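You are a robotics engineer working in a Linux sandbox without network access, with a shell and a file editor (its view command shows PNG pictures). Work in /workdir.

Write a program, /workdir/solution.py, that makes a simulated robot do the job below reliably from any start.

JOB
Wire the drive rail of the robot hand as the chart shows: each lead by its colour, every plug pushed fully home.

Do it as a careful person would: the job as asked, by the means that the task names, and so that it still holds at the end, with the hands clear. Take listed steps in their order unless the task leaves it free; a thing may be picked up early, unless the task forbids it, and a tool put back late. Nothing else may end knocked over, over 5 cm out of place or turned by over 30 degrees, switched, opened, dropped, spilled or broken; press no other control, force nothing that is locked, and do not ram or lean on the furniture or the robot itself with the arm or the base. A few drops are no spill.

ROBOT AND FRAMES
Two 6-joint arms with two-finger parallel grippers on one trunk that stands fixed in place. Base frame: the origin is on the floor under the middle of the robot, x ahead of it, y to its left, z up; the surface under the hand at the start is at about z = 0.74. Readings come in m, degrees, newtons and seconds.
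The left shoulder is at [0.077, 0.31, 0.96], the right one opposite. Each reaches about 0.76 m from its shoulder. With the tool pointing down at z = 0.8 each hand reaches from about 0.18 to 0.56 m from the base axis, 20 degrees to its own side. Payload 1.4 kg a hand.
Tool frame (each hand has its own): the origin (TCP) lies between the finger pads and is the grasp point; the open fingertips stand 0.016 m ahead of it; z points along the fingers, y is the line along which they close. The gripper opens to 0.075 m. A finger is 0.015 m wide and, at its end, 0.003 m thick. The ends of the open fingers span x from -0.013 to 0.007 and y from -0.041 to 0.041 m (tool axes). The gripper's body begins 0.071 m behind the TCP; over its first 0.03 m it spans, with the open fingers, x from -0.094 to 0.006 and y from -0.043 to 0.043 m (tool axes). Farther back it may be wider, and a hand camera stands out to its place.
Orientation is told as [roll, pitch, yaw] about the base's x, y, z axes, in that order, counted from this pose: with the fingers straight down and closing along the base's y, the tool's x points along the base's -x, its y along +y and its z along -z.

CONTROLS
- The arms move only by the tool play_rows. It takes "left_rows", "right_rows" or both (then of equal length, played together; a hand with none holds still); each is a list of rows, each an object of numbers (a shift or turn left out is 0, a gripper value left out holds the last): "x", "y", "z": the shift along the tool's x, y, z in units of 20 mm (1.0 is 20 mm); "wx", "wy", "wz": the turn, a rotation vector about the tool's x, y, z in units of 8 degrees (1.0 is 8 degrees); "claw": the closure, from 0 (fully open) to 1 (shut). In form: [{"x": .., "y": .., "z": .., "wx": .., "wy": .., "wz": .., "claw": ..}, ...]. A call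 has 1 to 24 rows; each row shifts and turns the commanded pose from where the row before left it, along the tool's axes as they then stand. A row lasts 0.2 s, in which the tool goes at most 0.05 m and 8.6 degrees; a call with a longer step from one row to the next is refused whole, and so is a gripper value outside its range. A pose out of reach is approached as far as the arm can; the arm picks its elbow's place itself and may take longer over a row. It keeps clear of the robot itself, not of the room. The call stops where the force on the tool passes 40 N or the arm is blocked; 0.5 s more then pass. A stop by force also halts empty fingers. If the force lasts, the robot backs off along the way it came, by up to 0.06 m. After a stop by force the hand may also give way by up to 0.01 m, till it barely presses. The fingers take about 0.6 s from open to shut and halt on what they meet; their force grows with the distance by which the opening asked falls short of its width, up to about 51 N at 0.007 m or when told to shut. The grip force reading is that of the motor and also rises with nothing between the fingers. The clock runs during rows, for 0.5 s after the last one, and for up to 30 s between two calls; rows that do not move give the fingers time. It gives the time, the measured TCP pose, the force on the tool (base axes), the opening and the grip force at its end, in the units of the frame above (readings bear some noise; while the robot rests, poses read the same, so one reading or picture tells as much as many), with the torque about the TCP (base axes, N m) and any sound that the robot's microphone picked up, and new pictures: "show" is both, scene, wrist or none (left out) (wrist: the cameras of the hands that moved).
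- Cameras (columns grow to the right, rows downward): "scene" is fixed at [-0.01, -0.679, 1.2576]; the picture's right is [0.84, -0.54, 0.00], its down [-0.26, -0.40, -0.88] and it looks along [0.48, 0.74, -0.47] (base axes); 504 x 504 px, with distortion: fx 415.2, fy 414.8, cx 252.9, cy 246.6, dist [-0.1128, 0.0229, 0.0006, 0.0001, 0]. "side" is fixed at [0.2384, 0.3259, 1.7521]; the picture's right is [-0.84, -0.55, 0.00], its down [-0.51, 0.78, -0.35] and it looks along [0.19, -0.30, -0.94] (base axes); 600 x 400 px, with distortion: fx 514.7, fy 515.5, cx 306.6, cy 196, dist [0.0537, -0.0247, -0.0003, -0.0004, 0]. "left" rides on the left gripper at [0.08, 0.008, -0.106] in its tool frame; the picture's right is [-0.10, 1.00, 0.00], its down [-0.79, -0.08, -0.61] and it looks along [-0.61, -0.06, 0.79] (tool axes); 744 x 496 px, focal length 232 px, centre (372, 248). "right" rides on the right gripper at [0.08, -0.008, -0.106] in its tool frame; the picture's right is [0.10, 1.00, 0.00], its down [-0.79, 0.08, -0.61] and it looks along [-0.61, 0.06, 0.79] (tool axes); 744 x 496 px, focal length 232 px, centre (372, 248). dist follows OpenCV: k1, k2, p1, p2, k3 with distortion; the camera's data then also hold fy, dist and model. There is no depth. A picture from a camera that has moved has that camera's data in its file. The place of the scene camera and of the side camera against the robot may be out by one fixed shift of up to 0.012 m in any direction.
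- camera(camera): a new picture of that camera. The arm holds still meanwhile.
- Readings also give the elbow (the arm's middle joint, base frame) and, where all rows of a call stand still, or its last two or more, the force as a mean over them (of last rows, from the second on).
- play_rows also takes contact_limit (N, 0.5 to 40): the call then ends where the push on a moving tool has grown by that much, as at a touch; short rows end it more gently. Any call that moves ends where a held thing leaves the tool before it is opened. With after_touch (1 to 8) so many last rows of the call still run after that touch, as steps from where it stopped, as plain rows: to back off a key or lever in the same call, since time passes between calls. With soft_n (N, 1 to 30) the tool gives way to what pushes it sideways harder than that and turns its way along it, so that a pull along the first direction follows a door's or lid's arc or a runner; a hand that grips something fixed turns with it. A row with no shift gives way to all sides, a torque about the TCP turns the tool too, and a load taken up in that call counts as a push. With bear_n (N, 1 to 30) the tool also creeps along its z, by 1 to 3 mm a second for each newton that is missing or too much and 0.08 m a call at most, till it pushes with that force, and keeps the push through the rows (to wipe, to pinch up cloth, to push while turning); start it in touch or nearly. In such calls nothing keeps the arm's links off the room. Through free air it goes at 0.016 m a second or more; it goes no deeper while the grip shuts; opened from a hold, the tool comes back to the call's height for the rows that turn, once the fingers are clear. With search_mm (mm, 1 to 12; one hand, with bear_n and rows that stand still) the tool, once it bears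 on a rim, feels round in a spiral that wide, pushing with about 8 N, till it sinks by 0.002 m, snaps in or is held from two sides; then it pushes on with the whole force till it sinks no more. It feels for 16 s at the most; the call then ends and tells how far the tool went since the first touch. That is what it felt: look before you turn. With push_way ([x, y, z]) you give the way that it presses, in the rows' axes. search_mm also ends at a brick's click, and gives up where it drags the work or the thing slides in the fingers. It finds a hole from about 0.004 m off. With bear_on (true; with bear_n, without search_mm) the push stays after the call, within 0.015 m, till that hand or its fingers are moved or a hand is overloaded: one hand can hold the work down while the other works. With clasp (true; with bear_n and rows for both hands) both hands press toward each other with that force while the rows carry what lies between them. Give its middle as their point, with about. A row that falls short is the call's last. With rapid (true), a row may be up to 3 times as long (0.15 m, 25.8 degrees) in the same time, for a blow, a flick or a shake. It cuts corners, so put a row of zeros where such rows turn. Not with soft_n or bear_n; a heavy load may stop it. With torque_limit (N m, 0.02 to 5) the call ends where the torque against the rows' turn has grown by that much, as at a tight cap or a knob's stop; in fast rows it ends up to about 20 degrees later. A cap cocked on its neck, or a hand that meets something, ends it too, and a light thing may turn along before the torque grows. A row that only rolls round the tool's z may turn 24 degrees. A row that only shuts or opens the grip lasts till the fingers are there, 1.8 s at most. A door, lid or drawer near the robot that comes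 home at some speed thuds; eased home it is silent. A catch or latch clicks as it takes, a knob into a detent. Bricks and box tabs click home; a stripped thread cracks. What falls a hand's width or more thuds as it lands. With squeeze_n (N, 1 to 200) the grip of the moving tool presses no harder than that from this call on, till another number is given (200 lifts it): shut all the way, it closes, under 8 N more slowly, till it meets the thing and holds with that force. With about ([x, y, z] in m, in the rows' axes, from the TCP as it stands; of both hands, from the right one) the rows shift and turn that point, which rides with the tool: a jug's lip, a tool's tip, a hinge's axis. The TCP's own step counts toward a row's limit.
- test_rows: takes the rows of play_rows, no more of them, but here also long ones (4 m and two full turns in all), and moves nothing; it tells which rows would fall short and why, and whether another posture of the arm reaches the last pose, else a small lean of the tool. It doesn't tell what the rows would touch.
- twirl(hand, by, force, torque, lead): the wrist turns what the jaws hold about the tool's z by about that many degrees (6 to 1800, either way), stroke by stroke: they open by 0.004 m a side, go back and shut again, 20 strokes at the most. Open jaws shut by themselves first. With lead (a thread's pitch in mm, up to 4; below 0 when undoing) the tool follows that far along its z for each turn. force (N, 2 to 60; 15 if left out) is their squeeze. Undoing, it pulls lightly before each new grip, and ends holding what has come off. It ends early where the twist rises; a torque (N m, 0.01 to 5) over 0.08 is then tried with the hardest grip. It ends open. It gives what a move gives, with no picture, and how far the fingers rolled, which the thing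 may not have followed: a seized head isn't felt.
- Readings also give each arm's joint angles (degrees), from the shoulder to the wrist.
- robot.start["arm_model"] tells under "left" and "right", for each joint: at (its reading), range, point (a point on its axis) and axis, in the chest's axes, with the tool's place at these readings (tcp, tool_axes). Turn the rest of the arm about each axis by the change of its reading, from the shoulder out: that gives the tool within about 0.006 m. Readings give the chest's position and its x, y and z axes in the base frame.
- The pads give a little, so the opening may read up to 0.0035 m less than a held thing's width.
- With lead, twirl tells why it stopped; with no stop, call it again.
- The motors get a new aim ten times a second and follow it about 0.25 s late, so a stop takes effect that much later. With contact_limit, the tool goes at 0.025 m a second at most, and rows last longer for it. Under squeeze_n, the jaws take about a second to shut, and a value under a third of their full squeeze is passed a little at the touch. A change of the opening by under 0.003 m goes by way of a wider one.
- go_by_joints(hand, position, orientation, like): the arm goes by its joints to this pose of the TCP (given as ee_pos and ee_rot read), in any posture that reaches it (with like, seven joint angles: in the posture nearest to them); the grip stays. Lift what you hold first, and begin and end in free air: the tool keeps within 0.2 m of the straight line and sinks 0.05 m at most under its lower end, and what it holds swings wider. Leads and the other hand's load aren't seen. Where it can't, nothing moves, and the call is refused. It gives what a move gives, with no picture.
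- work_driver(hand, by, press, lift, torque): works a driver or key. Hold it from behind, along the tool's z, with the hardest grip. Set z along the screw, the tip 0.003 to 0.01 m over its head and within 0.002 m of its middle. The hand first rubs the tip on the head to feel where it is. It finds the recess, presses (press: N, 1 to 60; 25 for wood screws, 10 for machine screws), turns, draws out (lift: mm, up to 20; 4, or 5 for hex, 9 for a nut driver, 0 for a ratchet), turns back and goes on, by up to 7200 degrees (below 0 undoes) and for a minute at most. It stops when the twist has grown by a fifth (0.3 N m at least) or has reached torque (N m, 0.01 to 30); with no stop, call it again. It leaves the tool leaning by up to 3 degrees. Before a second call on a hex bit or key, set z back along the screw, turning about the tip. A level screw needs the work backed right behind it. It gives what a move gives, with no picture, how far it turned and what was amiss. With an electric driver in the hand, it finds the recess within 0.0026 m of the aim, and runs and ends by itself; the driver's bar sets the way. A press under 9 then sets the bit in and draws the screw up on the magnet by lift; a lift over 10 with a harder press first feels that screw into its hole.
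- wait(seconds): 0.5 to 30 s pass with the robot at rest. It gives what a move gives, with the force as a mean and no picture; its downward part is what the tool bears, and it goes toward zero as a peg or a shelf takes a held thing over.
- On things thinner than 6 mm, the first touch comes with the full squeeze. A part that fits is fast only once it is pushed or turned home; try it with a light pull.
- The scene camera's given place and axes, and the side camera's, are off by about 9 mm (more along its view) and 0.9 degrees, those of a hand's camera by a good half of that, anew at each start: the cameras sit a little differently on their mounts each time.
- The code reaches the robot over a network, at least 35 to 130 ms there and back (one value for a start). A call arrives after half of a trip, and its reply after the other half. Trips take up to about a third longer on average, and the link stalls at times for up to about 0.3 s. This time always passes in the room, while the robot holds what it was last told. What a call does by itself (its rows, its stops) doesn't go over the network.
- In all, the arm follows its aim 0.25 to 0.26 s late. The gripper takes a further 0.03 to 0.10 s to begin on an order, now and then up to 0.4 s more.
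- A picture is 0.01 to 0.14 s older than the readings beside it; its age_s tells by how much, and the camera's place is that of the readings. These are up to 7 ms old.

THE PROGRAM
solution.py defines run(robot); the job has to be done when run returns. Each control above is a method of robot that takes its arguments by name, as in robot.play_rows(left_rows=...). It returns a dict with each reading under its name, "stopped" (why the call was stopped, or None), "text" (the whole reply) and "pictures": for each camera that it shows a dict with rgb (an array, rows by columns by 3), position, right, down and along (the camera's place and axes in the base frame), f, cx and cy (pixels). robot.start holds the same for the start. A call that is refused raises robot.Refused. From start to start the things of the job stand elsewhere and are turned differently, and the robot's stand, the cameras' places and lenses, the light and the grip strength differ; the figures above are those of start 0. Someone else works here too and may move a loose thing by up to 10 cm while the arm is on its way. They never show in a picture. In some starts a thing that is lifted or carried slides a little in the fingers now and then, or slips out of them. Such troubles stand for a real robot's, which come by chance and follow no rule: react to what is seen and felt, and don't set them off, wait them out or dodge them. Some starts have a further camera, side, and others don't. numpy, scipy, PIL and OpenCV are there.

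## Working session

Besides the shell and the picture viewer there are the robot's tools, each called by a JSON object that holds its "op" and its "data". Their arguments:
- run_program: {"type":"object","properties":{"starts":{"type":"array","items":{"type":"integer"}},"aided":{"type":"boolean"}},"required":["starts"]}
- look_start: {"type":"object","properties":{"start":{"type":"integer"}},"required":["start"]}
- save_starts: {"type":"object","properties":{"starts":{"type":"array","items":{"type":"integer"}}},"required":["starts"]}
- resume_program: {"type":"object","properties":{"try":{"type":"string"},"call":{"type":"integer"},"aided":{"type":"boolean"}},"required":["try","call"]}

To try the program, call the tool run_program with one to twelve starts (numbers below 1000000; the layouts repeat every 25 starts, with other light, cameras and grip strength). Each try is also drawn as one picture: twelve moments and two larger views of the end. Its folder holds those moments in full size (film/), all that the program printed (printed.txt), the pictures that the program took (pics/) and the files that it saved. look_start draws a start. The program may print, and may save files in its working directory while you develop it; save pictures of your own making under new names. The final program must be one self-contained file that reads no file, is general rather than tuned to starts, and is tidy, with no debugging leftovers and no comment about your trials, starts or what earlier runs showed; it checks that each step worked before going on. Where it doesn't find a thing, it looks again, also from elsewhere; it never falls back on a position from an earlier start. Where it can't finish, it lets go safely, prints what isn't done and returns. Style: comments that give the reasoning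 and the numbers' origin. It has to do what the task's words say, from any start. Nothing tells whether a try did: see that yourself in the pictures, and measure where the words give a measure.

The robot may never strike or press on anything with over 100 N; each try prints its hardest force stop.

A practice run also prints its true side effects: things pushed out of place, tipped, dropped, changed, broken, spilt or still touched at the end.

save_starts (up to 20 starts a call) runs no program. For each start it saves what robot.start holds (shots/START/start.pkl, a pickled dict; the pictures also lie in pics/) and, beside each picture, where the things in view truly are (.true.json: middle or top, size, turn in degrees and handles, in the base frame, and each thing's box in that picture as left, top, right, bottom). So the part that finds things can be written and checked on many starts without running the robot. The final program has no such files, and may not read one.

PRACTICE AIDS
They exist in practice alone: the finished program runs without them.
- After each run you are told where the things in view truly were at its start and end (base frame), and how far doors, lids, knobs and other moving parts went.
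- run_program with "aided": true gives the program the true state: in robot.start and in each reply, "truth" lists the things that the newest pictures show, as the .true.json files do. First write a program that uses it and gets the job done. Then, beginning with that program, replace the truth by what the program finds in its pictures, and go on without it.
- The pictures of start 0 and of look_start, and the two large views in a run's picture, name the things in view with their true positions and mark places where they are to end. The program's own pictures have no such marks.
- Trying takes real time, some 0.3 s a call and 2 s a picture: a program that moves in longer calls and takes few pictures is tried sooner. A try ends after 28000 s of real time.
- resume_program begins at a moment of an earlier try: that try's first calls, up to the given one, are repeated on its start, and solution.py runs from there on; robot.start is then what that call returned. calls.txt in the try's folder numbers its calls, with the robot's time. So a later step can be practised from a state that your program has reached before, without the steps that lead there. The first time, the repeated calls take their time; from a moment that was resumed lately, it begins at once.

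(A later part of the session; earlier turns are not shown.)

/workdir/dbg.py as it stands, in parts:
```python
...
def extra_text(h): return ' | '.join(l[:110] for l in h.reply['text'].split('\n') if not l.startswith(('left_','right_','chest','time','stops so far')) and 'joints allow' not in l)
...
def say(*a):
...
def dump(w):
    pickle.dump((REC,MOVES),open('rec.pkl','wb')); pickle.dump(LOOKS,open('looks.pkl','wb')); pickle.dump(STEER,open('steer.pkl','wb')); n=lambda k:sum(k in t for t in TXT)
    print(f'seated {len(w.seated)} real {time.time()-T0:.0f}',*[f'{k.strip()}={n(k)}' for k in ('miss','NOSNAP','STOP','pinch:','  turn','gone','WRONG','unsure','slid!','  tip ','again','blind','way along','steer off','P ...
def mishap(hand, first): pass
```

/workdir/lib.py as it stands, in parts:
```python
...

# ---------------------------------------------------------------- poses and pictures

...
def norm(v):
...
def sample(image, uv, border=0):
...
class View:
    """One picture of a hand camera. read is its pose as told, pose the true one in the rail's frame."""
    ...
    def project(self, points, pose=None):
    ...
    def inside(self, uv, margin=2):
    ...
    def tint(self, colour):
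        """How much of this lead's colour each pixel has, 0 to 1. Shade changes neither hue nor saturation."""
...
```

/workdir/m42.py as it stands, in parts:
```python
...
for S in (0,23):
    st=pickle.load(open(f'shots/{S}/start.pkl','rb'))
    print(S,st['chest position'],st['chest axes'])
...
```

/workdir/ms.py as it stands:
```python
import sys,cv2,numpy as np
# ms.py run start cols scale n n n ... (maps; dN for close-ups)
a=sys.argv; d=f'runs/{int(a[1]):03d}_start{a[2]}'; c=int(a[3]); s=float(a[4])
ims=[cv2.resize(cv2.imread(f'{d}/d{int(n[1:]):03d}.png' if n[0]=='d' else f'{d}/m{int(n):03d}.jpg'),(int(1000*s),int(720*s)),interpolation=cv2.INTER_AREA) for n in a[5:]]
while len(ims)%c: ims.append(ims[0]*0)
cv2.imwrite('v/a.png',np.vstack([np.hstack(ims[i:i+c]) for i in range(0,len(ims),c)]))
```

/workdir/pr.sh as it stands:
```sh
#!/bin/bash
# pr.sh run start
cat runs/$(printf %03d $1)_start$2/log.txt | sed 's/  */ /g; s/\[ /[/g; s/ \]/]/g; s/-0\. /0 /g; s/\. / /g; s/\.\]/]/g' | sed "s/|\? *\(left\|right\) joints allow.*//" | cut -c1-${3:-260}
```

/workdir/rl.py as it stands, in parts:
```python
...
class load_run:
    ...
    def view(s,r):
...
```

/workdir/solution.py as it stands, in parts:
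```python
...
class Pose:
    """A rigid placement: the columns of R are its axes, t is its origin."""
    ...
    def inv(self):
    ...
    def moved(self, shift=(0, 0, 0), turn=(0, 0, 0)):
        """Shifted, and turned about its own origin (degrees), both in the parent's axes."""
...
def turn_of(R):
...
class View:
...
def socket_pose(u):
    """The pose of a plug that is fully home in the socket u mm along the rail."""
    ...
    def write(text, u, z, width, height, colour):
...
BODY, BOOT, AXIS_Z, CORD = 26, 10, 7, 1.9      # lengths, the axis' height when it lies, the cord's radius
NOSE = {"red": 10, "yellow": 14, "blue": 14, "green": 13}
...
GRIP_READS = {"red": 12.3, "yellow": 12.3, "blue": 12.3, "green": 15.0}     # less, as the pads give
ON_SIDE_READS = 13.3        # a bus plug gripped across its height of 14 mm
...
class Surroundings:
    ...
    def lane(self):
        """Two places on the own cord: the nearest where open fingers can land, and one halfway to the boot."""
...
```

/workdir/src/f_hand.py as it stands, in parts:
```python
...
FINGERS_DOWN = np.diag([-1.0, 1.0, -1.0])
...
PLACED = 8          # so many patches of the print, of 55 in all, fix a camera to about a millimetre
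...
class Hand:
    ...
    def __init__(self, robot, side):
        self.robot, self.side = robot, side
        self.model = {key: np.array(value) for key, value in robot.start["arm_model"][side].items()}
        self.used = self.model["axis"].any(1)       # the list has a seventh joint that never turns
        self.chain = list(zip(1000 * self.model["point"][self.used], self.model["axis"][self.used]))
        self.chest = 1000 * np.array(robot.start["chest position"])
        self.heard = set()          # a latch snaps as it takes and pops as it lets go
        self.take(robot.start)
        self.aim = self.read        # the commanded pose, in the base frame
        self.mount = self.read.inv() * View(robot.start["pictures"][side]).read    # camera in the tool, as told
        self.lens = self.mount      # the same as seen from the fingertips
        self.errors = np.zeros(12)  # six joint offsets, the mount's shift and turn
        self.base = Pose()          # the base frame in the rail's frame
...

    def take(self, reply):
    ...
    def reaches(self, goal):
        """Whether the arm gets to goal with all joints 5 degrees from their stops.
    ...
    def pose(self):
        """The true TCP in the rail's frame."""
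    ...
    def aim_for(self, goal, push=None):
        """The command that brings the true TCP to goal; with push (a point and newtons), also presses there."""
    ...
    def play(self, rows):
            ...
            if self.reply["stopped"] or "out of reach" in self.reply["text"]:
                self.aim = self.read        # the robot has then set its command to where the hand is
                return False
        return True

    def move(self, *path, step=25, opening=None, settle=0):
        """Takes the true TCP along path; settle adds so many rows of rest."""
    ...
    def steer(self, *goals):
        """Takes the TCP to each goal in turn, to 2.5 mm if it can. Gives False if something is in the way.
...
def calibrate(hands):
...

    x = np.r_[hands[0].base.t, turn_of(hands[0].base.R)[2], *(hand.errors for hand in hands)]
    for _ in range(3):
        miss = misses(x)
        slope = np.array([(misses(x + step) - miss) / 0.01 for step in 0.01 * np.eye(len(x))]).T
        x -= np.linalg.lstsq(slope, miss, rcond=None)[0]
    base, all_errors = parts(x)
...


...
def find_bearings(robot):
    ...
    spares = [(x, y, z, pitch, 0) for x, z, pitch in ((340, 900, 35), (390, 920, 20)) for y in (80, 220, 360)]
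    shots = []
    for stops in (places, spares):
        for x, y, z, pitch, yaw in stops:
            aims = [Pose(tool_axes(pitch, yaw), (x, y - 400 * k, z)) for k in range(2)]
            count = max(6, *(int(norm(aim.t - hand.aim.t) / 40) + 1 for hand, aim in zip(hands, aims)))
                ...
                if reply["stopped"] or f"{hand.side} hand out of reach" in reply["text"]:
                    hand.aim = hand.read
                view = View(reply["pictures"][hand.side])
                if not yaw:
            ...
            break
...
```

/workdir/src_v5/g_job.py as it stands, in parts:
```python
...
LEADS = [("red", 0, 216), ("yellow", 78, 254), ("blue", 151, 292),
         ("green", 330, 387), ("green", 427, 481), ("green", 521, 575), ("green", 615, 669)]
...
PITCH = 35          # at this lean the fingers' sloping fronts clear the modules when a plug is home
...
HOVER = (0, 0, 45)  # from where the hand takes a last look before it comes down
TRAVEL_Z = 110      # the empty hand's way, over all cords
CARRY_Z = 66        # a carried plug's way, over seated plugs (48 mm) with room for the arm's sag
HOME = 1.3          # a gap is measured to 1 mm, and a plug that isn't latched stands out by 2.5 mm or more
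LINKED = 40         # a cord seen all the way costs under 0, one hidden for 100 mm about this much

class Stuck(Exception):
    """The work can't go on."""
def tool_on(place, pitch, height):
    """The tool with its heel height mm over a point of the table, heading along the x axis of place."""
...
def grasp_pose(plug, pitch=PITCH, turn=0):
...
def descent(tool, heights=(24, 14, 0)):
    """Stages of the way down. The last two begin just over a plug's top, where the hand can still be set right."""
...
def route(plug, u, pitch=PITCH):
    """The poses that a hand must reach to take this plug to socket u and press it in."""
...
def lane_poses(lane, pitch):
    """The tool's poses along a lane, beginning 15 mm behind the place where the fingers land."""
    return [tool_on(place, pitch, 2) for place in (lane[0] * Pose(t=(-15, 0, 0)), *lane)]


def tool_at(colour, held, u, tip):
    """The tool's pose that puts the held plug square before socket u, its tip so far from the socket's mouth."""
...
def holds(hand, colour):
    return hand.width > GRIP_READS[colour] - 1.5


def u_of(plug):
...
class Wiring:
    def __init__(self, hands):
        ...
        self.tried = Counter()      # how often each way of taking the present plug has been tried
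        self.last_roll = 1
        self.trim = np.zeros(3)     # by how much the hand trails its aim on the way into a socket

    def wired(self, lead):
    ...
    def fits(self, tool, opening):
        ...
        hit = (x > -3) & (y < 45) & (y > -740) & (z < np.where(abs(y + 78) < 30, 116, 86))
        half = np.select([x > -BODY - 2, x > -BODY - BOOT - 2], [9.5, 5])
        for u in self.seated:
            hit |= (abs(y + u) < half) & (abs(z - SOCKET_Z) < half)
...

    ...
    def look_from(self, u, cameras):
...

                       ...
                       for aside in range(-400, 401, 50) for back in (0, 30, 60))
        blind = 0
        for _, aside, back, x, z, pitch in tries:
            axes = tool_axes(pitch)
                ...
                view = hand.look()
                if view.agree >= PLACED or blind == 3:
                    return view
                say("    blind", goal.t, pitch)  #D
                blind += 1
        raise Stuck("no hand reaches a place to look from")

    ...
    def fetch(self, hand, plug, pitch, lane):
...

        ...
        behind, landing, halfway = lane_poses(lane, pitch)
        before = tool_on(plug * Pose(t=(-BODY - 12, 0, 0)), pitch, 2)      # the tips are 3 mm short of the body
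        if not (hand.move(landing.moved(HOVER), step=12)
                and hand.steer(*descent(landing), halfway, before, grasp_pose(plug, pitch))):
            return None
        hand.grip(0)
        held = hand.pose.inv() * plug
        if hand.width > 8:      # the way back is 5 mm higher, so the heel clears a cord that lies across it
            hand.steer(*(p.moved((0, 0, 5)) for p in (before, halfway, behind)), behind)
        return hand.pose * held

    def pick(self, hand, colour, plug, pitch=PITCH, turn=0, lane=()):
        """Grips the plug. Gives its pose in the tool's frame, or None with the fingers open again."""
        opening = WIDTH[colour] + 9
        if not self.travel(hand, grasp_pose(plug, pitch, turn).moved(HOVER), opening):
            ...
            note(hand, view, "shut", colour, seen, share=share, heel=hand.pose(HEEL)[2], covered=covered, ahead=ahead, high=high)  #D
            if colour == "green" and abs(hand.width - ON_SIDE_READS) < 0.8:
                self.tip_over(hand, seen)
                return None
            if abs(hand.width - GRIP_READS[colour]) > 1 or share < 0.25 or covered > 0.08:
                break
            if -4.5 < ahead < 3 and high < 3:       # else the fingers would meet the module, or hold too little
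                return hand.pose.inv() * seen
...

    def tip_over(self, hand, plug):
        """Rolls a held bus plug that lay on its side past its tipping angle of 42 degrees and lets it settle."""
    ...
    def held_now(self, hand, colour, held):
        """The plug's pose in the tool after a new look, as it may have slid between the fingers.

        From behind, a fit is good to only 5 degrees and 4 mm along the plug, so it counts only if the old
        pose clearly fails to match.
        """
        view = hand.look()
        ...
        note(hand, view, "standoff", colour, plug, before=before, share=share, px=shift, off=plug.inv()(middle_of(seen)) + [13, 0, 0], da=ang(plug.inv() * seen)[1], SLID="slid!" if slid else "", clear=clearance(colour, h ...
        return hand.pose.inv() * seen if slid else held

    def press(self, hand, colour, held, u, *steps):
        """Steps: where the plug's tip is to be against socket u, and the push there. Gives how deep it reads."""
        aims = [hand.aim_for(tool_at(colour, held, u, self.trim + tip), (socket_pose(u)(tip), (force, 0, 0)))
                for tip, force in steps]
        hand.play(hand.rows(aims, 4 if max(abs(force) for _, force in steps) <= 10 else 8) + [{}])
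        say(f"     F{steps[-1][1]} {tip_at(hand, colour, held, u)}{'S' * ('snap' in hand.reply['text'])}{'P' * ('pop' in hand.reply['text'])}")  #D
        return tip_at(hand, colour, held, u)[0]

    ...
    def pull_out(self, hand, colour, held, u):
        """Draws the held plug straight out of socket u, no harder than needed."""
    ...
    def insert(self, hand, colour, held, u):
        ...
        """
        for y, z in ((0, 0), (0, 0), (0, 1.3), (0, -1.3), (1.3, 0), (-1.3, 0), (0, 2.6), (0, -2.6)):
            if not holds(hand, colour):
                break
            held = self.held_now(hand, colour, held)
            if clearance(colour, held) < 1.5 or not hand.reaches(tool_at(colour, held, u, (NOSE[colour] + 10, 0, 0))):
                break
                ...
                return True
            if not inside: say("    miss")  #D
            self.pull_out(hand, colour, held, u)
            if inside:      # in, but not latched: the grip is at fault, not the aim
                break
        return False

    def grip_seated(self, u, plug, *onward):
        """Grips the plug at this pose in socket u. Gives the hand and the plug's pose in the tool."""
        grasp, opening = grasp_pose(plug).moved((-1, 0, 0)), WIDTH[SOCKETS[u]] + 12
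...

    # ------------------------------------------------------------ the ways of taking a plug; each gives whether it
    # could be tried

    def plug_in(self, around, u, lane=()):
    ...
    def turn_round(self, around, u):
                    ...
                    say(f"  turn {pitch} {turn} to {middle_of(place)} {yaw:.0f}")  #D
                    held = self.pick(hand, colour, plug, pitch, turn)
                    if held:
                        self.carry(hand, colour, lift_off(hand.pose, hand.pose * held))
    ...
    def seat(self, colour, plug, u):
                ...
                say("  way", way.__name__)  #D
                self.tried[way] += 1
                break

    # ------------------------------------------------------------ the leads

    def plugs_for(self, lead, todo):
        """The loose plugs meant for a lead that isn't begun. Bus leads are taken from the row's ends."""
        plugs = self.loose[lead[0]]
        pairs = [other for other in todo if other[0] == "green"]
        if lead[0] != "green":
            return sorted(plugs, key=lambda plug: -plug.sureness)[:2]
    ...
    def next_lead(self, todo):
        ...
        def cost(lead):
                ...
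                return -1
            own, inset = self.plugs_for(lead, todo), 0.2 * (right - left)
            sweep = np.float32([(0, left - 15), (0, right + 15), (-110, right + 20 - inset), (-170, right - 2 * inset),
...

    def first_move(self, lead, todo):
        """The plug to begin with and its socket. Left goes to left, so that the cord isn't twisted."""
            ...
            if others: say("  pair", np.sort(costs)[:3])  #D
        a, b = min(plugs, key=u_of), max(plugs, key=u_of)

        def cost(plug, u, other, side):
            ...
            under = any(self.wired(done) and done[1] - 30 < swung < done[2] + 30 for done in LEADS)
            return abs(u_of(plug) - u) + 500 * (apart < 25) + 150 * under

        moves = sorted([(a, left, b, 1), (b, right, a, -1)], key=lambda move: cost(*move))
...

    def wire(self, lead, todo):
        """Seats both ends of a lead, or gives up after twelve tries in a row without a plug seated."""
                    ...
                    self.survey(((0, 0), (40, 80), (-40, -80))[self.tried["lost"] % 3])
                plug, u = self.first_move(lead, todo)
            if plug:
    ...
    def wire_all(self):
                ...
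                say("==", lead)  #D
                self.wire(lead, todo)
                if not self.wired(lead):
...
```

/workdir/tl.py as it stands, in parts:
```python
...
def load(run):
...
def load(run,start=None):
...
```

```bash
cd /workdir; cat m38.py | head -40; ./tr.sh 18 62 | head -c 7000
```

```text
import re,glob,numpy as np
np.set_printoptions(suppress=True,precision=1,linewidth=170)
rows=[]
for f in sorted(glob.glob('runs/01[78]_start*/log.txt')):
    if 'start67' in f: continue
    L=open(f).read().split('\n'); col=None; k=0
    for i,l in enumerate(L):
        if l.startswith('=='): col=l.split("'")[1]
        if ' shut:' in l:
            k=0; n=int(re.search(r' n (\d+)',l)[1]); sh=float(re.search(r'share (\S+)',l)[1]); a=[float(x) for x in re.findall(r'\[(.*?)\]',l)[1].split()]; z=float(re.findall(r'\[(.*?)\]',l)[0].split()[2])
        if 'standoff' in l:
            k+=1
            off=[float(x) for x in re.search(r'off \[(.*?)\]',l)[1].split()]; da=float(re.search(r'da (\S+)',l)[1]); b=float(re.search(r'before (\S+)',l)[1])
            res=next((x.strip() for x in L[i+1:i+14] if x.strip() in('in','miss','NOSNAP')),'-')
            d=next((float(re.search(r'\[ *(\S+)',x)[1]) for x in L[i+1:i+4] if 'F10' in x),0)
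            if k==1 or res!='miss': rows.append((f[5:16],col,k,res,*off,da,off[2]-27*np.radians(da),b,sh,n,a[1],z,d))
for c in ('green','yellow','blue','red'):
    a=np.array([r[4:] for r in rows if r[1]==c and r[2]==1 and r[3]=='in']); print(c,len(a),'x y z da tipz before shut n pitch z F10'); print('  ',np.median(a,0),'\n  ',a.std(0))
for r in rows:
    if r[3]!='in' or r[2]>1: print(*r[:4],np.array(r[4:]))

blue 151 292: m4:292 c0.00 [-110,-273] y-5 IN | m6:151 c0.00 [-76,-205] y28 IN | 
yellow 78 254: m10:254 c0.00 [-67,-100] y39 IN | m12:78 c0.00 [-107,-118] y79 turn m14:78 c0.00 [-69,-132] y63 jam miss jam miss jam miss jam miss jam miss jam miss jam miss jam miss m16:78 c0.00 [-66,-136] y50 miss jam miss miss jam miss miss miss jam miss jam miss m18:78 c0.00 [-64,-139] y46 miss miss miss miss miss miss miss miss m20:78 c0.01 [-59,-141] y42 miss jam miss jam miss jam miss jam miss jam miss jam miss jam miss m22:78 c0.00 [-57,-140] y40 d52pinch(-32,-15); m24:78 c0.03 [-86,-159] y46 d53pinch(-62,-18); OFF[-24.2 -11.7 -0] m26:78 c0.00 [-109,-156] y66 turn m28:78 c0.00 [-79,-181] y22 OFF[14.4 7 1.5] (along) m30:78 c0.00 [-116,-131] y51 turn m32:78 c0.00 [-100,-131] y37 OFF[14 10.3 1] (along) m34:78 c0.00 [-100,-131] y37 IN | (along) 
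red 0 216: m38:0 c0.00 [-58,-3] y-28 IN | m40:216 c0.00 [-54,-67] y-16 OFF[-8.6 1 -6.8] m42:216 c0.02 [-54,-67] y-16 STOP (along) m44:216 c0.02 [-54,-67] y-16 STOP (along) m46:216 c0.02 [-54,-67] y-16 d69pinch(-35,0); m48:216 c0.00 [-86,-79] y-38 IN | 
green 330 387: m52:330 c0.00 [-49,-339] y-16 IN | m54:387 c0.00 [-43,-399] y-24 IN | 
green 427 481: m59:427 c0.00 [-158,-424] y14 IN | m66:481 c0.00 [-90,-498] y-46 IN | 
green 521 575: m74:521 c0.00 [-161,-553] y-98 turn d86shut(s0.3 c0.0 a-4 h1 w13.0); m78:521 c0.00 [-161,-554] y-98 turn d88shut(s0.34 c0.0 a-3 h1 w13.0); m82:521 c0.00 [-161,-554] y-98 d89pinch(-35,5); OFF[-30.6 3.9 -0.3] m86:521 c0.00 [-202,-547] y-120 d90pinch(-13,48); m90:521 c0.00 [-216,-508] y-134 turn d92shut(s0.28 c0.0 a-0 h2 w13.2); tip STOP STOP STOP m94:521 c0.00 [-216,-507] y-163 turn m98:575 c0.05 [-134,-552] y-82 d96shut(s0.27 c0.0 a4 h2 w15.1); d97shut(s0.07 c0.0 a-1 h0 w15.1); m102:575 c0.06 [-144,-550] y-89 d98pinch(-70,39); m106:521 c0.15 [-229,-505] y-127 d99pinch(37,93); m110:521 c0.14 [-206,-407] y-169 d100pinch(6,100); OFF[-2.1 9.3 -0.1] m114:575 c0.10 [-218,-339] y-163 d101pinch(18,78); OFF[-10.3 21.1 1.4] m118:575 c0.14 [-177,-282] y171 d102pinch(27,-22); OFF[9.1 -13.5 0.8] STOP STOP STOP STOP blind STOP STOP 
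green 615 669: m122:669 c0.14 [-129,-278] y164 d103pinch(-28,-96)EMPTY; m126:669 c0.15 [-132,-276] y158 d104pinch(-38,-92)EMPTY; m130:669 c0.16 [-136,-273] y153 d105pinch(-36,-72)EMPTY; m134:669 c0.14 [-140,-279] y159 turn OFF[0.3 -0.7 -10.5] m138:669 c0.14 [-140,-279] y160 d107pinch(29,-20)EMPTY; m142:615 c0.05 [-131,-261] y116 d110SLID m146:615 c0.00 [-147,-308] y74 IN | unsure [1] m154:669 c0.00 [-134,-586] y166 turn d115shut(s0.44 c0.0 a-2 h2 w13.1); tip unsure [1] m162:669 c0.00 [-129,-574] y152 unsure [15] m184:669 c0.00 [-128,-575] y153 
427:0.9/0.87 (11 seats) 
green 615 669: 
427:0.9/0.85 481:0.7/0.97 (11 seats) 
green 615 669: 
427:0.9/0.79 (11 seats)
```

```bash
cd /workdir; grep -n "shut\|standoff\|hover" runs/018_start62/log.txt | sed -n 10,24p | cut -c1-230; python ms.py 18 62 3 0.5 12 14 16 d14 d16 d17 2>&1 | tail -2
```

```text
84:  245 l d10 hover: [-107.  -101.1    5.3] [ 0.   0.3 78.8] share 0.99 moved [-2.9  4.5 -0.4] w 23.0 n 7 
85:  253 l d11 shut: [-107.2 -102.2    5.3] [ 0.2 -0.  78.8] share 0.61 heel 0.71 covered 0.00 ahead -0.62 high 0.94 w 12.5 n 7 
91:  276 l d12 hover: [ -62.7 -118.8    5.6] [ 0.   0.8 63.4] share 0.73 moved [ 0.5  1.5 -0.3] w 22.9 n 11 
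92:  284 l d13 shut: [ -62.2 -119.5    6.8] [-0.  -0.1 63.3] share 0.60 heel 1.79 covered 0.00 ahead 0.72 high 0.53 w 12.5 n 8 
96:  290 l d14 standoff: [-29.6 -75.3  37.6] [0.8 0.7 0.2] before 0.53 share 0.73 px 1.86 off [-4.1 -0.3  2.5] da -5.07 SLID  clear 6.02 w 12.5 n 19 
104:  305 l d15 standoff: [-29.3 -76.1  36.9] [-0.   1.1 -0.1] before 0.54 share 0.72 px 2.17 off [-3.7 -0.2  2.5] da -6.58 SLID  clear 6.02 w 12.4 n 21 
112:  320 l d16 standoff: [-30.1 -77.5  38.2] [-0.2  1.2 -0.4] before 0.55 share 0.66 px 2.02 off [-3.9 -0.3  2.5] da -5.77 SLID  clear 6.02 w 12.4 n 21 
120:  334 l d17 standoff: [-28.9 -76.8  39.6] [-0.   1.1 -0.2] before 0.49 share 0.71 px 2.24 off [-4.  -0.3  2.5] da -6.70 SLID  clear 6.02 w 12.4 n 21 
128:  349 l d18 standoff: [-29.9 -78.6  38.8] [-0.3  1.2 -0.1] before 0.56 share 0.72 px 2.14 off [-3.4 -0.3  2.4] da -6.34 SLID  clear 6.02 w 12.4 n 21 
136:  364 l d19 standoff: [-28.7 -78.   39.1] [-0.   1.   0.1] before 0.51 share 0.71 px 2.24 off [-3.1 -0.3  2.2] da -7.10 SLID  clear 6.02 w 12.4 n 21 
144:  379 l d20 standoff: [-29.7 -78.4  39.7] [ 0.2  0.9 -0.1] before 0.47 share 0.66 px 2.18 off [-4.5 -0.3  2.8] da -6.06 SLID  clear 6.02 w 12.4 n 21 
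152:  393 l d21 standoff: [-29.9 -78.9  39.3] [-0.1  1.4 -0.2] before 0.54 share 0.68 px 2.14 off [-3.6 -0.2  2.4] da -6.48 SLID  clear 6.02 w 12.4 n 21 
164:  432 l d22 hover: [ -57.3 -125.     5.8] [-0.1  0.6 50.5] share 1.00 moved [ 0.4  0.9 -0.2] w 22.1 n 8 
165:  441 l d23 shut: [ -57.7 -125.1    7.1] [ 0.6 -0.1 50.6] share 0.64 heel 2.10 covered 0.00 ahead 0.65 high 0.58 w 12.5 n 5 
169:  446 l d24 standoff: [-28.3 -77.1  42.6] [0.7 1.  0.7] before 0.44 share 0.64 px 3.07 off [-4.3 -0.4  1.7] da -10.46 SLID  clear 5.86 w 12.5 n 19 
```

View /workdir/v/a.png

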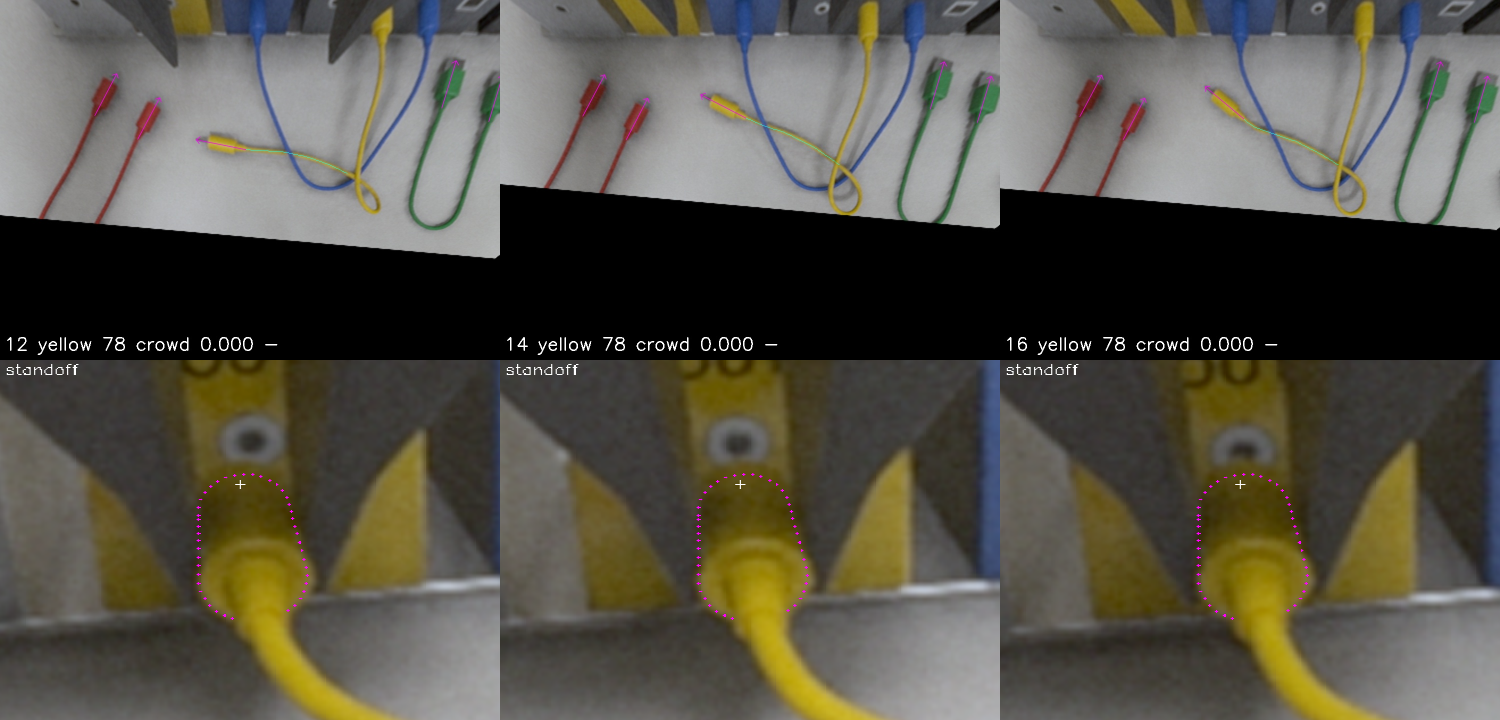

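```bash
cd /workdir; python ms.py 18 62 3 0.5 57 59 60 66 67 74 2>&1 | tail -2; sed -n '/== (.green., 427/,/m75/p' runs/018_start62/log.txt | grep -v "  F\|carry\|try" | cut -c1-170 | head -40
```

```text
== ('green', 427, 481)
  pair [ 993.6 2141.1 3346.8]
 m59 green 427 crowd 0.000 - [-157.7 -423.5    7. ] [-1.3 -0.6 14.5] gggggg n 30
  1427 r d79 hover: [-144.2 -419.7    5.8] [-0.4  0.2 14.6] share 0.99 moved [ 0.9  0.5 -1.4] w 24.4 n 34 
  1432 r d80 shut: [-144.4 -419.5    6.3] [ 0.4 -0.  14.3] share 0.71 heel 1.49 covered 0.00 ahead 1.69 high 0.71 w 15.0 n 31 
  1438 r d81 standoff: [ -27.1 -424.1   43.1] [ 0.5  0.2 -0.2] before 0.76 share 0.81 px 0.49 off [-3.9 -0.2  1.2] da 0.48 SLID  clear 5.61 w 15.0 n 31 
    at [-1.8 -0.5  0.7]
    in
  way plug_in
 m60 partner [-0.6  1.7 83. ] len 288/297 ggggg n 41
 m61 partner [10.5 12.6 99.8] len 291/300 ggggg n 36
 m62 partner [-1.7 -0.6 97.4] len 291/302 ggggg n 34
 m63 partner [-6.2 -1.1 83.5] len 285/291 ggggg n 46
 m64 partner [ 14.5  16.4 303.8] len 297/308 ggggg n 31
 m65 partner [  1.6   9.1 141.8] len 294/297 ggggg n 38
 m66 green 481 crowd 0.000 - [ -89.7 -497.8    6.7] [  0.7  -0.2 -45.5] ggggg n 36
  1494 r d82 hover: [ -80.3 -507.8    6.3] [  0.4  -0.1 -45.7] share 1.00 moved [ 0.3 -0.7 -0.4] w 25.1 n 13 
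  1500 r d83 shut: [ -80.2 -508.     6.8] [ -0.2  -0.1 -45.6] share 0.81 heel 1.75 covered 0.00 ahead -1.67 high 0.51 w 14.9 n 11 
  1505 r d84 standoff: [ -25.4 -482.9   40.4] [-0.6  0.3 -0.5] before 0.71 share 0.80 px 0.90 off [-1.4  0.1  0.7] da -3.58 SLID  clear 8.16 w 14.9 n 33 
    at [-1.9  0.3 -0.6]
    in
  way plug_in
 m67 partner [ 4.6 14.2 26.8] len 309/327 gggg n 39
 m68 partner [ 28.2  36.6 195.1] len 276/299 gggg n 36
 m69 partner [17.  23.2 35.6] len 312/334 gggg n 34
 m70 partner [-3.   8.2 19.5] len 303/314 gggg n 45
 m71 survey  gggg n 36
 m72 survey  gggg n 41
 m73 survey  gg n 36
  plan 521:0.0 615:0.8
== ('green', 521, 575)
  pair [  13.9 2196.  4182.8]
 m74 green 521 crowd 0.000 - [-161.  -553.3    6.7] [  8.3   0.8 -98.3] gggg n 29
  turn 12 0 to [ -80.  -516.4    7. ] -20
  1579 r d85 hover: [-163.2 -568.6    5.9] [  3.1   0.8 -98.3] share 0.55 moved [-0.2 -2.4 -0.7] w 24.5 n 16 
  1587 r d86 shut: [-163.9 -569.9    6.5] [ -0.2  -0.1 -98.1] share 0.30 heel 2.19 covered 0.00 ahead -3.74 high 1.27 w 13.0 n 13 
  way turn_round
 m75 survey  gggg n 34
```

View /workdir/v/a.png

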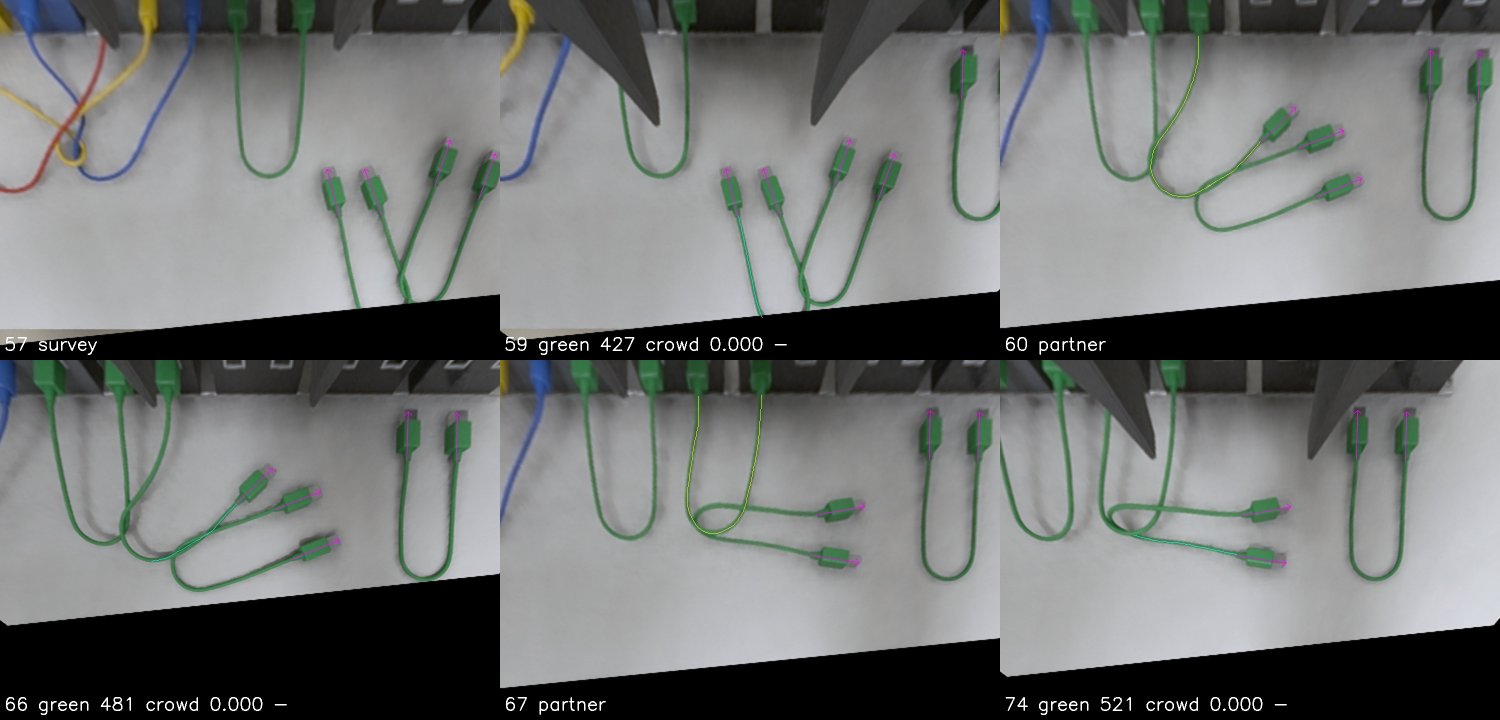

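```bash
cd /workdir; cat > m48.py <<'E'
from rl import *
tiles=[]
for S in range(25):
    st=pickle.load(open(f'shots/{S}/start.pkl','rb')); out=np.zeros((300,1000,3),np.float32)
    x,y=np.mgrid[470:170:-1,500:-500:-1]; pts=np.stack([x,y,0*x+742],-1); best=np.full(x.shape,1e9)
    for side in ('left','right'):
        v=View(st['pictures'][side]); uv=v.project(pts,v.read); ok=v.inside(uv)
        d=norm(pts-v.read.t)+500*(sample(v.grey,uv)<0.55*np.median(v.grey[:150]))*(sample(v.tint('green')+v.tint('blue')+v.tint('red'),uv)<0.3)
        m=ok&(d<best); out[m]=sample(v.rgb,uv)[m]; best[m]=d[m]
    out=np.clip(out/np.median(out[out>0])*150,0,255).astype(np.uint8)[...,::-1].copy(); cv2.putText(out,str(S),(5,290),0,1.2,(255,255,255),2)
    tiles.append(cv2.resize(out,None,fx=.5,fy=.5,interpolation=cv2.INTER_AREA))
tiles+= [0*tiles[0]]*2
cv2.imwrite('v/a.png',np.vstack([np.hstack(tiles[k:k+3]) for k in range(0,27,3)]))
E
python m48.py
```

```text
(no output)
```

View /workdir/v/a.png

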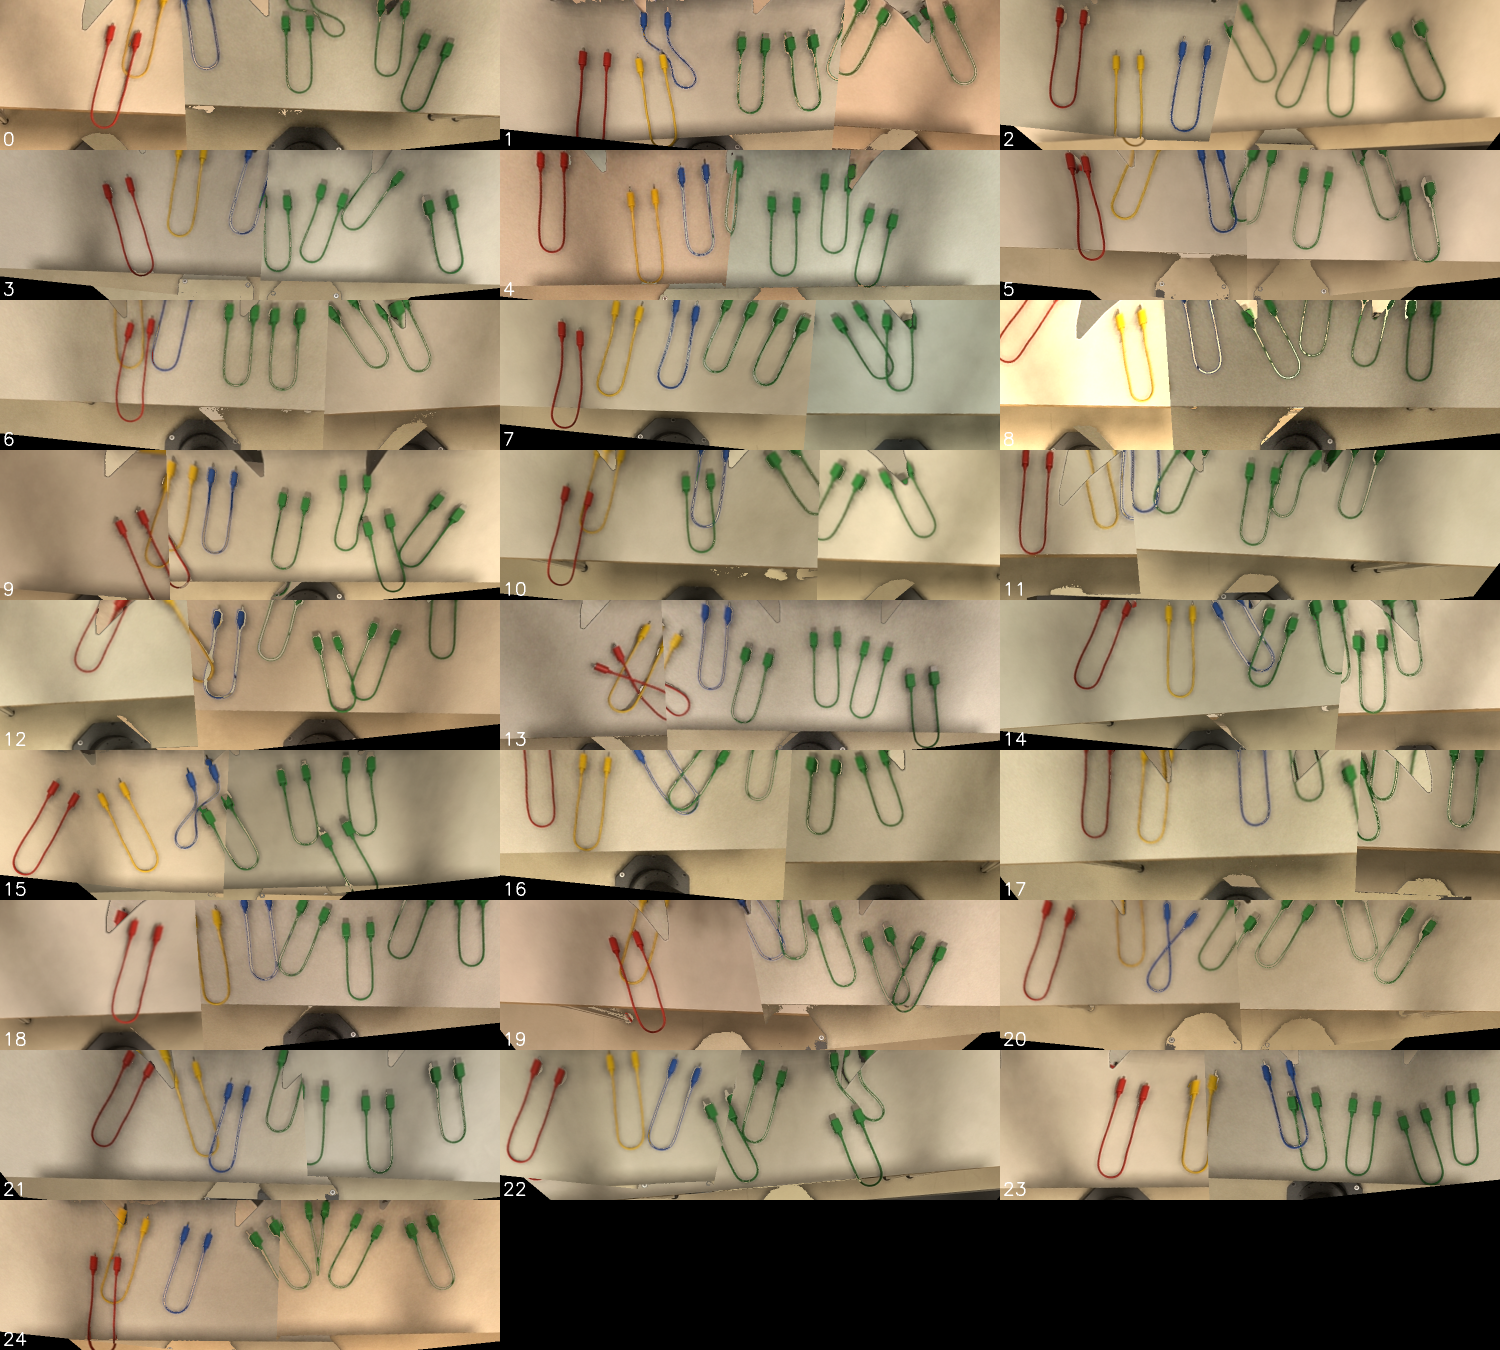

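```bash
cd /workdir; python - <<'E'
def sub(f,a,b,n=1):
    s=open(f).read(); assert s.count(a)>=1,(f,a); assert n!=1 or s.count(a)==1,(f,a,s.count(a)); open(f,'w').write(s.replace(a,b))
F='src/f_hand.py'; G='src/g_job.py'
sub(F,'''        self.aim = self.read        # the commanded pose, in the base frame
''','''        self.aim = self.read        # the commanded pose, in the base frame
        self.exact = False          # whether that is known, or only guessed from a reading
''')
sub(F,'''                self.aim = self.read        # the robot has then set its command to where the hand is
                return False
        return True
''','''                self.lose_aim()
                return False
        return True

    def lose_aim(self):
        """After a stop the robot sets its command to where the hand was, which is some mm from where it rests."""
        self.aim, self.exact = self.read, False

    def renew_aim(self):
        """Rows are relative, so a guessed command stays off until a pose is given outright; in free air only."""
        if self.exact:
            return
        aim, turn = self.read, Rotation.from_matrix(self.read.R @ FINGERS_DOWN).as_euler("xyz", degrees=True)
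        try:
            self.take(self.robot.go_by_joints(hand=self.side, position=list(aim.t / 1000), orientation=list(turn),
                                              like=self.reply[self.side + "_joint angles"]))
        except self.robot.Refused as why:
            say("    renew refused", why)  #D
            return
        say("    renew", self.side, self.read.t - aim.t, turn_of(self.read.R @ aim.R.T), extra_text(self))  #D
        self.aim, self.exact = aim, not self.reply["stopped"]
''')
sub(F,'''                    hand.aim = hand.read
                view''','''                    hand.lose_aim()
                view''')
sub(F,'''    shots = []
    for stops''','''    shots = []
    for hand in hands:
        hand.renew_aim()
    for stops''')
sub(G,'''LINKED = 40 ''','''TIME_LIMIT = 2400   # seconds; the job takes about 1000 if all goes well
LINKED = 40 ''')
sub(G,'''        self.last_roll = 1
''','''        self.last_roll = 1
        self.blind = 0              # how many pictures in a row didn't show the rail where it should be
''')
sub(G,'''        for _ in range(3):
            path = [p.moved((0, 0, TRAVEL_Z''','''        for _ in range(3):
            if hand.pose.t[2] > CARRY_Z:
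                hand.renew_aim()
            path = [p.moved((0, 0, TRAVEL_Z''')
sub(G,'''                hand.aim = hand.read
        return False''','''                hand.lose_aim()
        return False''')
sub(G,'''        blind = 0
        for _, aside''','''        for _, aside''')
sub(G,'''                if view.agree >= PLACED or blind == 3:
                    return view
                say("    blind", goal.t, pitch)  #D
                blind += 1
''','''                self.blind = 0 if view.agree >= PLACED else self.blind + 1
                if self.blind: say("    blind", goal.t, pitch)  #D
                if self.blind >= 12:
                    raise Stuck("the rail doesn't show where it should")
                if hand.reply["time_s"] > TIME_LIMIT:
                    raise Stuck("too many tries have failed")
                if self.blind % 4 == 0:     # every fourth blind picture has to do, placed by the joints
                    return view
''')
sub(G,'''        half = np.select([x > -BODY - 2, x > -BODY - BOOT - 2], [9.5, 5])
''','''        half = np.select([x > -BODY - 3, x > -BODY - BOOT - 12], [11, 6])      # body, and boot with its stiff cord
''')
# slide-in higher
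sub(G,'''    return [tool_on(place, pitch, 2) for place in (lane[0] * Pose(t=(-15, 0, 0)), *lane)]''',
'''    return [tool_on(place, pitch, GLIDE_Z) for place in (lane[0] * Pose(t=(-15, 0, 0)), *lane)]''')
sub(G,'''TRAVEL_Z = 110 ''','''GLIDE_Z = 4.5       # the heel's way along the table; if leaning fingers touch it, they dig in
TRAVEL_Z = 110 ''')
sub(G,'''        before = tool_on(plug * Pose(t=(-BODY - 12, 0, 0)), pitch, 2)      # the tips are 3 mm short of the body
        if not (hand.move(landing.moved(HOVER), step=12)
                and hand.steer(*descent(landing), halfway, before, grasp_pose(plug, pitch))):
''','''        before = tool_on(plug * Pose(t=(-BODY - 12, 0, 0)), pitch, GLIDE_Z)    # the tips are 3 mm short of the body
        if not (hand.move(landing.moved(HOVER), step=12)
                and hand.steer(*descent(landing), halfway, before, *descent(grasp_pose(plug, pitch), (3, 0)))):
''')
sub(G,'''        if hand.width > 8:      # the way back is 5 mm higher, so the heel clears a cord that lies across it
            hand.steer(*(p.moved((0, 0, 5)) for p in (before, halfway, behind)), behind)
''','''        if hand.width > 8:      # the way back is higher, so that the heel clears a cord that lies across it
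            hand.steer(*(p.moved((0, 0, 2.5)) for p in (before, halfway, behind)), behind.moved((0, 0, -2.5)))
''')
# on-side plugs are carried by turn_round
sub(G,'''    def pick(self, hand, colour, plug, pitch=PITCH, turn=0, lane=()):
        """Grips the plug. Gives its pose in the tool's frame, or None with the fingers open again."""
''','''    def pick(self, hand, colour, plug, pitch=PITCH, turn=0, lane=(), anyhow=False):
        """Grips the plug. Gives its pose in the tool's frame, or None with the fingers open again.

        anyhow: the plug is only to be moved, so the grip needn't be fit for a socket.
        """
''')
sub(G,'''            if colour == "green" and abs(hand.width - ON_SIDE_READS) < 0.8:
                self.tip_over(hand, seen)
                return None
            if abs(hand.width - GRIP_READS[colour]) > 1 or share < 0.25 or covered > 0.08:
                break
''','''            on_side = colour == "green" and abs(hand.width - ON_SIDE_READS) < 0.8
            fair = on_side or (abs(hand.width - GRIP_READS[colour]) < 1 and covered < 0.08)
            if fair and anyhow:
                return hand.pose.inv() * seen
            if on_side:
                self.tip_over(hand, seen)
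                return None
            if not fair or share < 0.25:
                break
''')
sub(G,'''self.pick(hand, colour, plug, pitch, turn)
''','''self.pick(hand, colour, plug, pitch, turn, anyhow=True)
''')
sub(G,'''    return hand.width > GRIP_READS[colour] - 1.5
''','''    return hand.width > min(GRIP_READS[colour], ON_SIDE_READS) - 1.5
''')
# guided search
sub(G,'''        """The plug's pose in the tool after a new look, as it may have slid between the fingers.

        From behind, a fit is good to only 5 degrees and 4 mm along the plug, so it counts only if the old
        pose clearly fails to match.
        """''','''        """The plug's pose in the tool after a new look, as it may have slid between the fingers.

        From behind, a fit is good to only 5 degrees and 4 mm along the plug, so it counts only if the old
        pose clearly fails to match. Else it is a hint: also gives how much higher the tip seems to be.
        """''')
sub(G,'''        return hand.pose.inv() * seen if slid else held
''','''        if slid:
            return hand.pose.inv() * seen, 0
        rise = (plug.inv() * seen)((NOSE[colour], 0, 0))[2]
        return held, np.clip(rise - np.clip(rise, -0.5, 2.5), -6, 6)    # a well-held plug's tip reads in this range
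''')
sub(G,'''        for y, z in ((0, 0), (0, 0), (0, 1.3), (0, -1.3), (1.3, 0), (-1.3, 0), (0, 2.6), (0, -2.6)):
            if not holds(hand, colour):
                break
            held = self.held_now(hand, colour, held)
''','''        for missed, (y, z) in enumerate(((0, 0), (0, 0), (0, -1.3), (0, 1.3), (1.3, 0), (-1.3, 0), (0, -2.6), (0, 2.6))):
            if not holds(hand, colour):
                break
            held, rise = self.held_now(hand, colour, held)
            if missed:
                z -= rise
''')
sub(G,'''            if not inside: say("    miss")  #D
            self.pull_out(hand, colour, held, u)
            if inside:      # in, but not latched: the grip is at fault, not the aim
                break
''','''            if inside:      # in, but not latched: the grip is at fault, not the aim
                self.pull_out(hand, colour, held, u)
                break
            say("    miss")  #D
            hand.move(tool_at(colour, held, u, (-13, 0, 0)), step=6)
''')
sub(G,'''        aims = [hand.aim_for(tool_at(colour, held, u, self.trim + tip), (socket_pose(u)(tip), (force, 0, 0)))
                for tip, force in steps]
''','''        aims = [hand.aim_for(tool_at(colour, held, u, tip), (socket_pose(u)(tip), (force, 0, 0)))
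                .moved(self.trim @ hand.base.R) for tip, force in steps]
''')
sub(G,'''{'P' * ('pop' in hand.reply['text'])}")''','''{'P' * ('pop' in hand.reply['text'])} f {hand.force}")''')
sub(G,'''                self.tried[way] += 1
                break
''','''                self.tried[way] += 1
                return
        say("  noway")  #D
        self.tried["lost"] += 4
''')
sub(G,'''    def plugs_for(self, lead, todo):''','''    def plugs_for(self, lead):''')
sub(G,'''        pairs = [other for other in todo if other[0] == "green"]
''','''        pairs = [other for other in LEADS if other[0] == "green" and not self.wired(other)]
''')
sub(G,'self.plugs_for(lead, todo)','self.plugs_for(lead)',2)
sub(G,'def first_move(self, lead, todo)','def first_move(self, lead)')
sub(G,'self.first_move(lead, todo)','self.first_move(lead)')
sub(G,'def wire(self, lead, todo)','def wire(self, lead)')
sub(G,'self.wire(lead, todo)','self.wire(lead)')
sub(G,'''        a, b = min(plugs, key=u_of), max(plugs, key=u_of)
''','''        rightward = -sum(plug.R[:, 1] for plug in plugs) - [0, 0.5, 0]      # as the lead lies, which may be crosswise
        a, b = (end(plugs, key=lambda plug: plug.t @ rightward) for end in (min, max))
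''')
sub(G,'''            return abs(u_of(plug) - u) + 500 * (apart < 25) + 150 * under
''','''            awkward = not any(all(hand.reaches(pose) for pose in route(plug, u)) for hand in self.hands)
            return abs(u_of(plug) - u) + 500 * (apart < 25) + 150 * under + 100 * awkward
''')
sub(G,'''    # ------------------------------------------------------------ the ways of taking a plug; each gives whether it
    # could be tried
''','''    # ------------------------------------------------------------ the ways of taking a plug
    # Each gives whether it could be tried.
''')
sub('dbg.py',"'steer off','POP')","'steer off','POP','noway','renew refused')")
E
./build.sh dbg.py && python undef.py solution.py; cat tr.sh | head -c 2500
```

```text
undefined {}
#!/bin/bash
# tr.sh run start : terse story of a try
./pr.sh $1 $2 500 | python -c "
import sys,re
out=[]
for l in sys.stdin:
    l=l.strip()
    if not l: continue
    if l.startswith('=='): out.append('\n'+re.sub(r'[(),\']','',l[3:])+':')
    elif m:=re.match(r'(m\d+) (\w+) (\d+) crowd (\S+) (\S+) (\[.*?\]) \[\S+ \S+ (\S+)\]',l): out.append(f'{m[1]}:{m[3]} c{float(m[4]):.2f} {[round(float(x)) for x in m[6][1:-1].split()[:2]]} y{float(m[7]):.0f}'.replace(', ',','))
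    elif m:=re.match(r'(m\d+) gone',l): out.append(m[1]+'GONE')
    elif m:=re.match(r'\d+ \w (d\d+) pinch.*way \[(\S+) (\S+) .* w (\S+)',l): out.append(f'{m[1]}pinch({float(m[2]):.0f},{float(m[3]):.0f}){\"\" if float(m[4])>1 else \"EMPTY\"};')
    elif m:=re.match(r'\d+ \w (d\d+) hover.*share (\S+)',l):
        if float(m[2])<.35: out.append(m[1]+'HOVERBAD;')
    elif m:=re.match(r'\d+ \w (d\d+) shut.*share (\S+) heel \S+ covered (\S+) ahead (\S+) high (\S+) w (\S+)',l):
        s,c,a,h,w=map(float,m.groups()[1:])
        if s<.4 or c>.05 or not -4.5<a<3 or h>3 or min(abs(w-15),abs(w-12.3))>=1 or abs(w-13.3)<.5: out.append(f'{m[1]}shut(s{s} c{c} a{a:.0f} h{h:.0f} w{w});')
    elif 'slid!' in l: out.append(l.split()[2]+'SLID')
    elif l=='way along_cord': out.append('(along)')
    elif l.startswith('steer off'): out.append('OFF'+l[l.rindex('['):])
    elif l.split()[0] in ('in','miss','jam','NOSNAP','again','STOP','turn','tip','blind','POP','DROP','Traceback'): out.append({'in':'IN |'}.get(l.split()[0],l.split()[0]))
    elif l.split()[0] in ('unsure','PAIR','doubt','FORCED'): out.append(l)
    elif l.startswith('seats'): out.append('\n'+' '.join(f'{u}:{g}/{s}' for u,g,s in re.findall(r'(\d+): (\S+)/(\S+)',l) if float(g)>0.5 or float(s)<.45)+f' ({l.count(\":\")} seats)')
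print(' '.join(out))
"
```

```bash
cd /workdir; cp solution.py sol_v6.py
```

```text
(no output)
```

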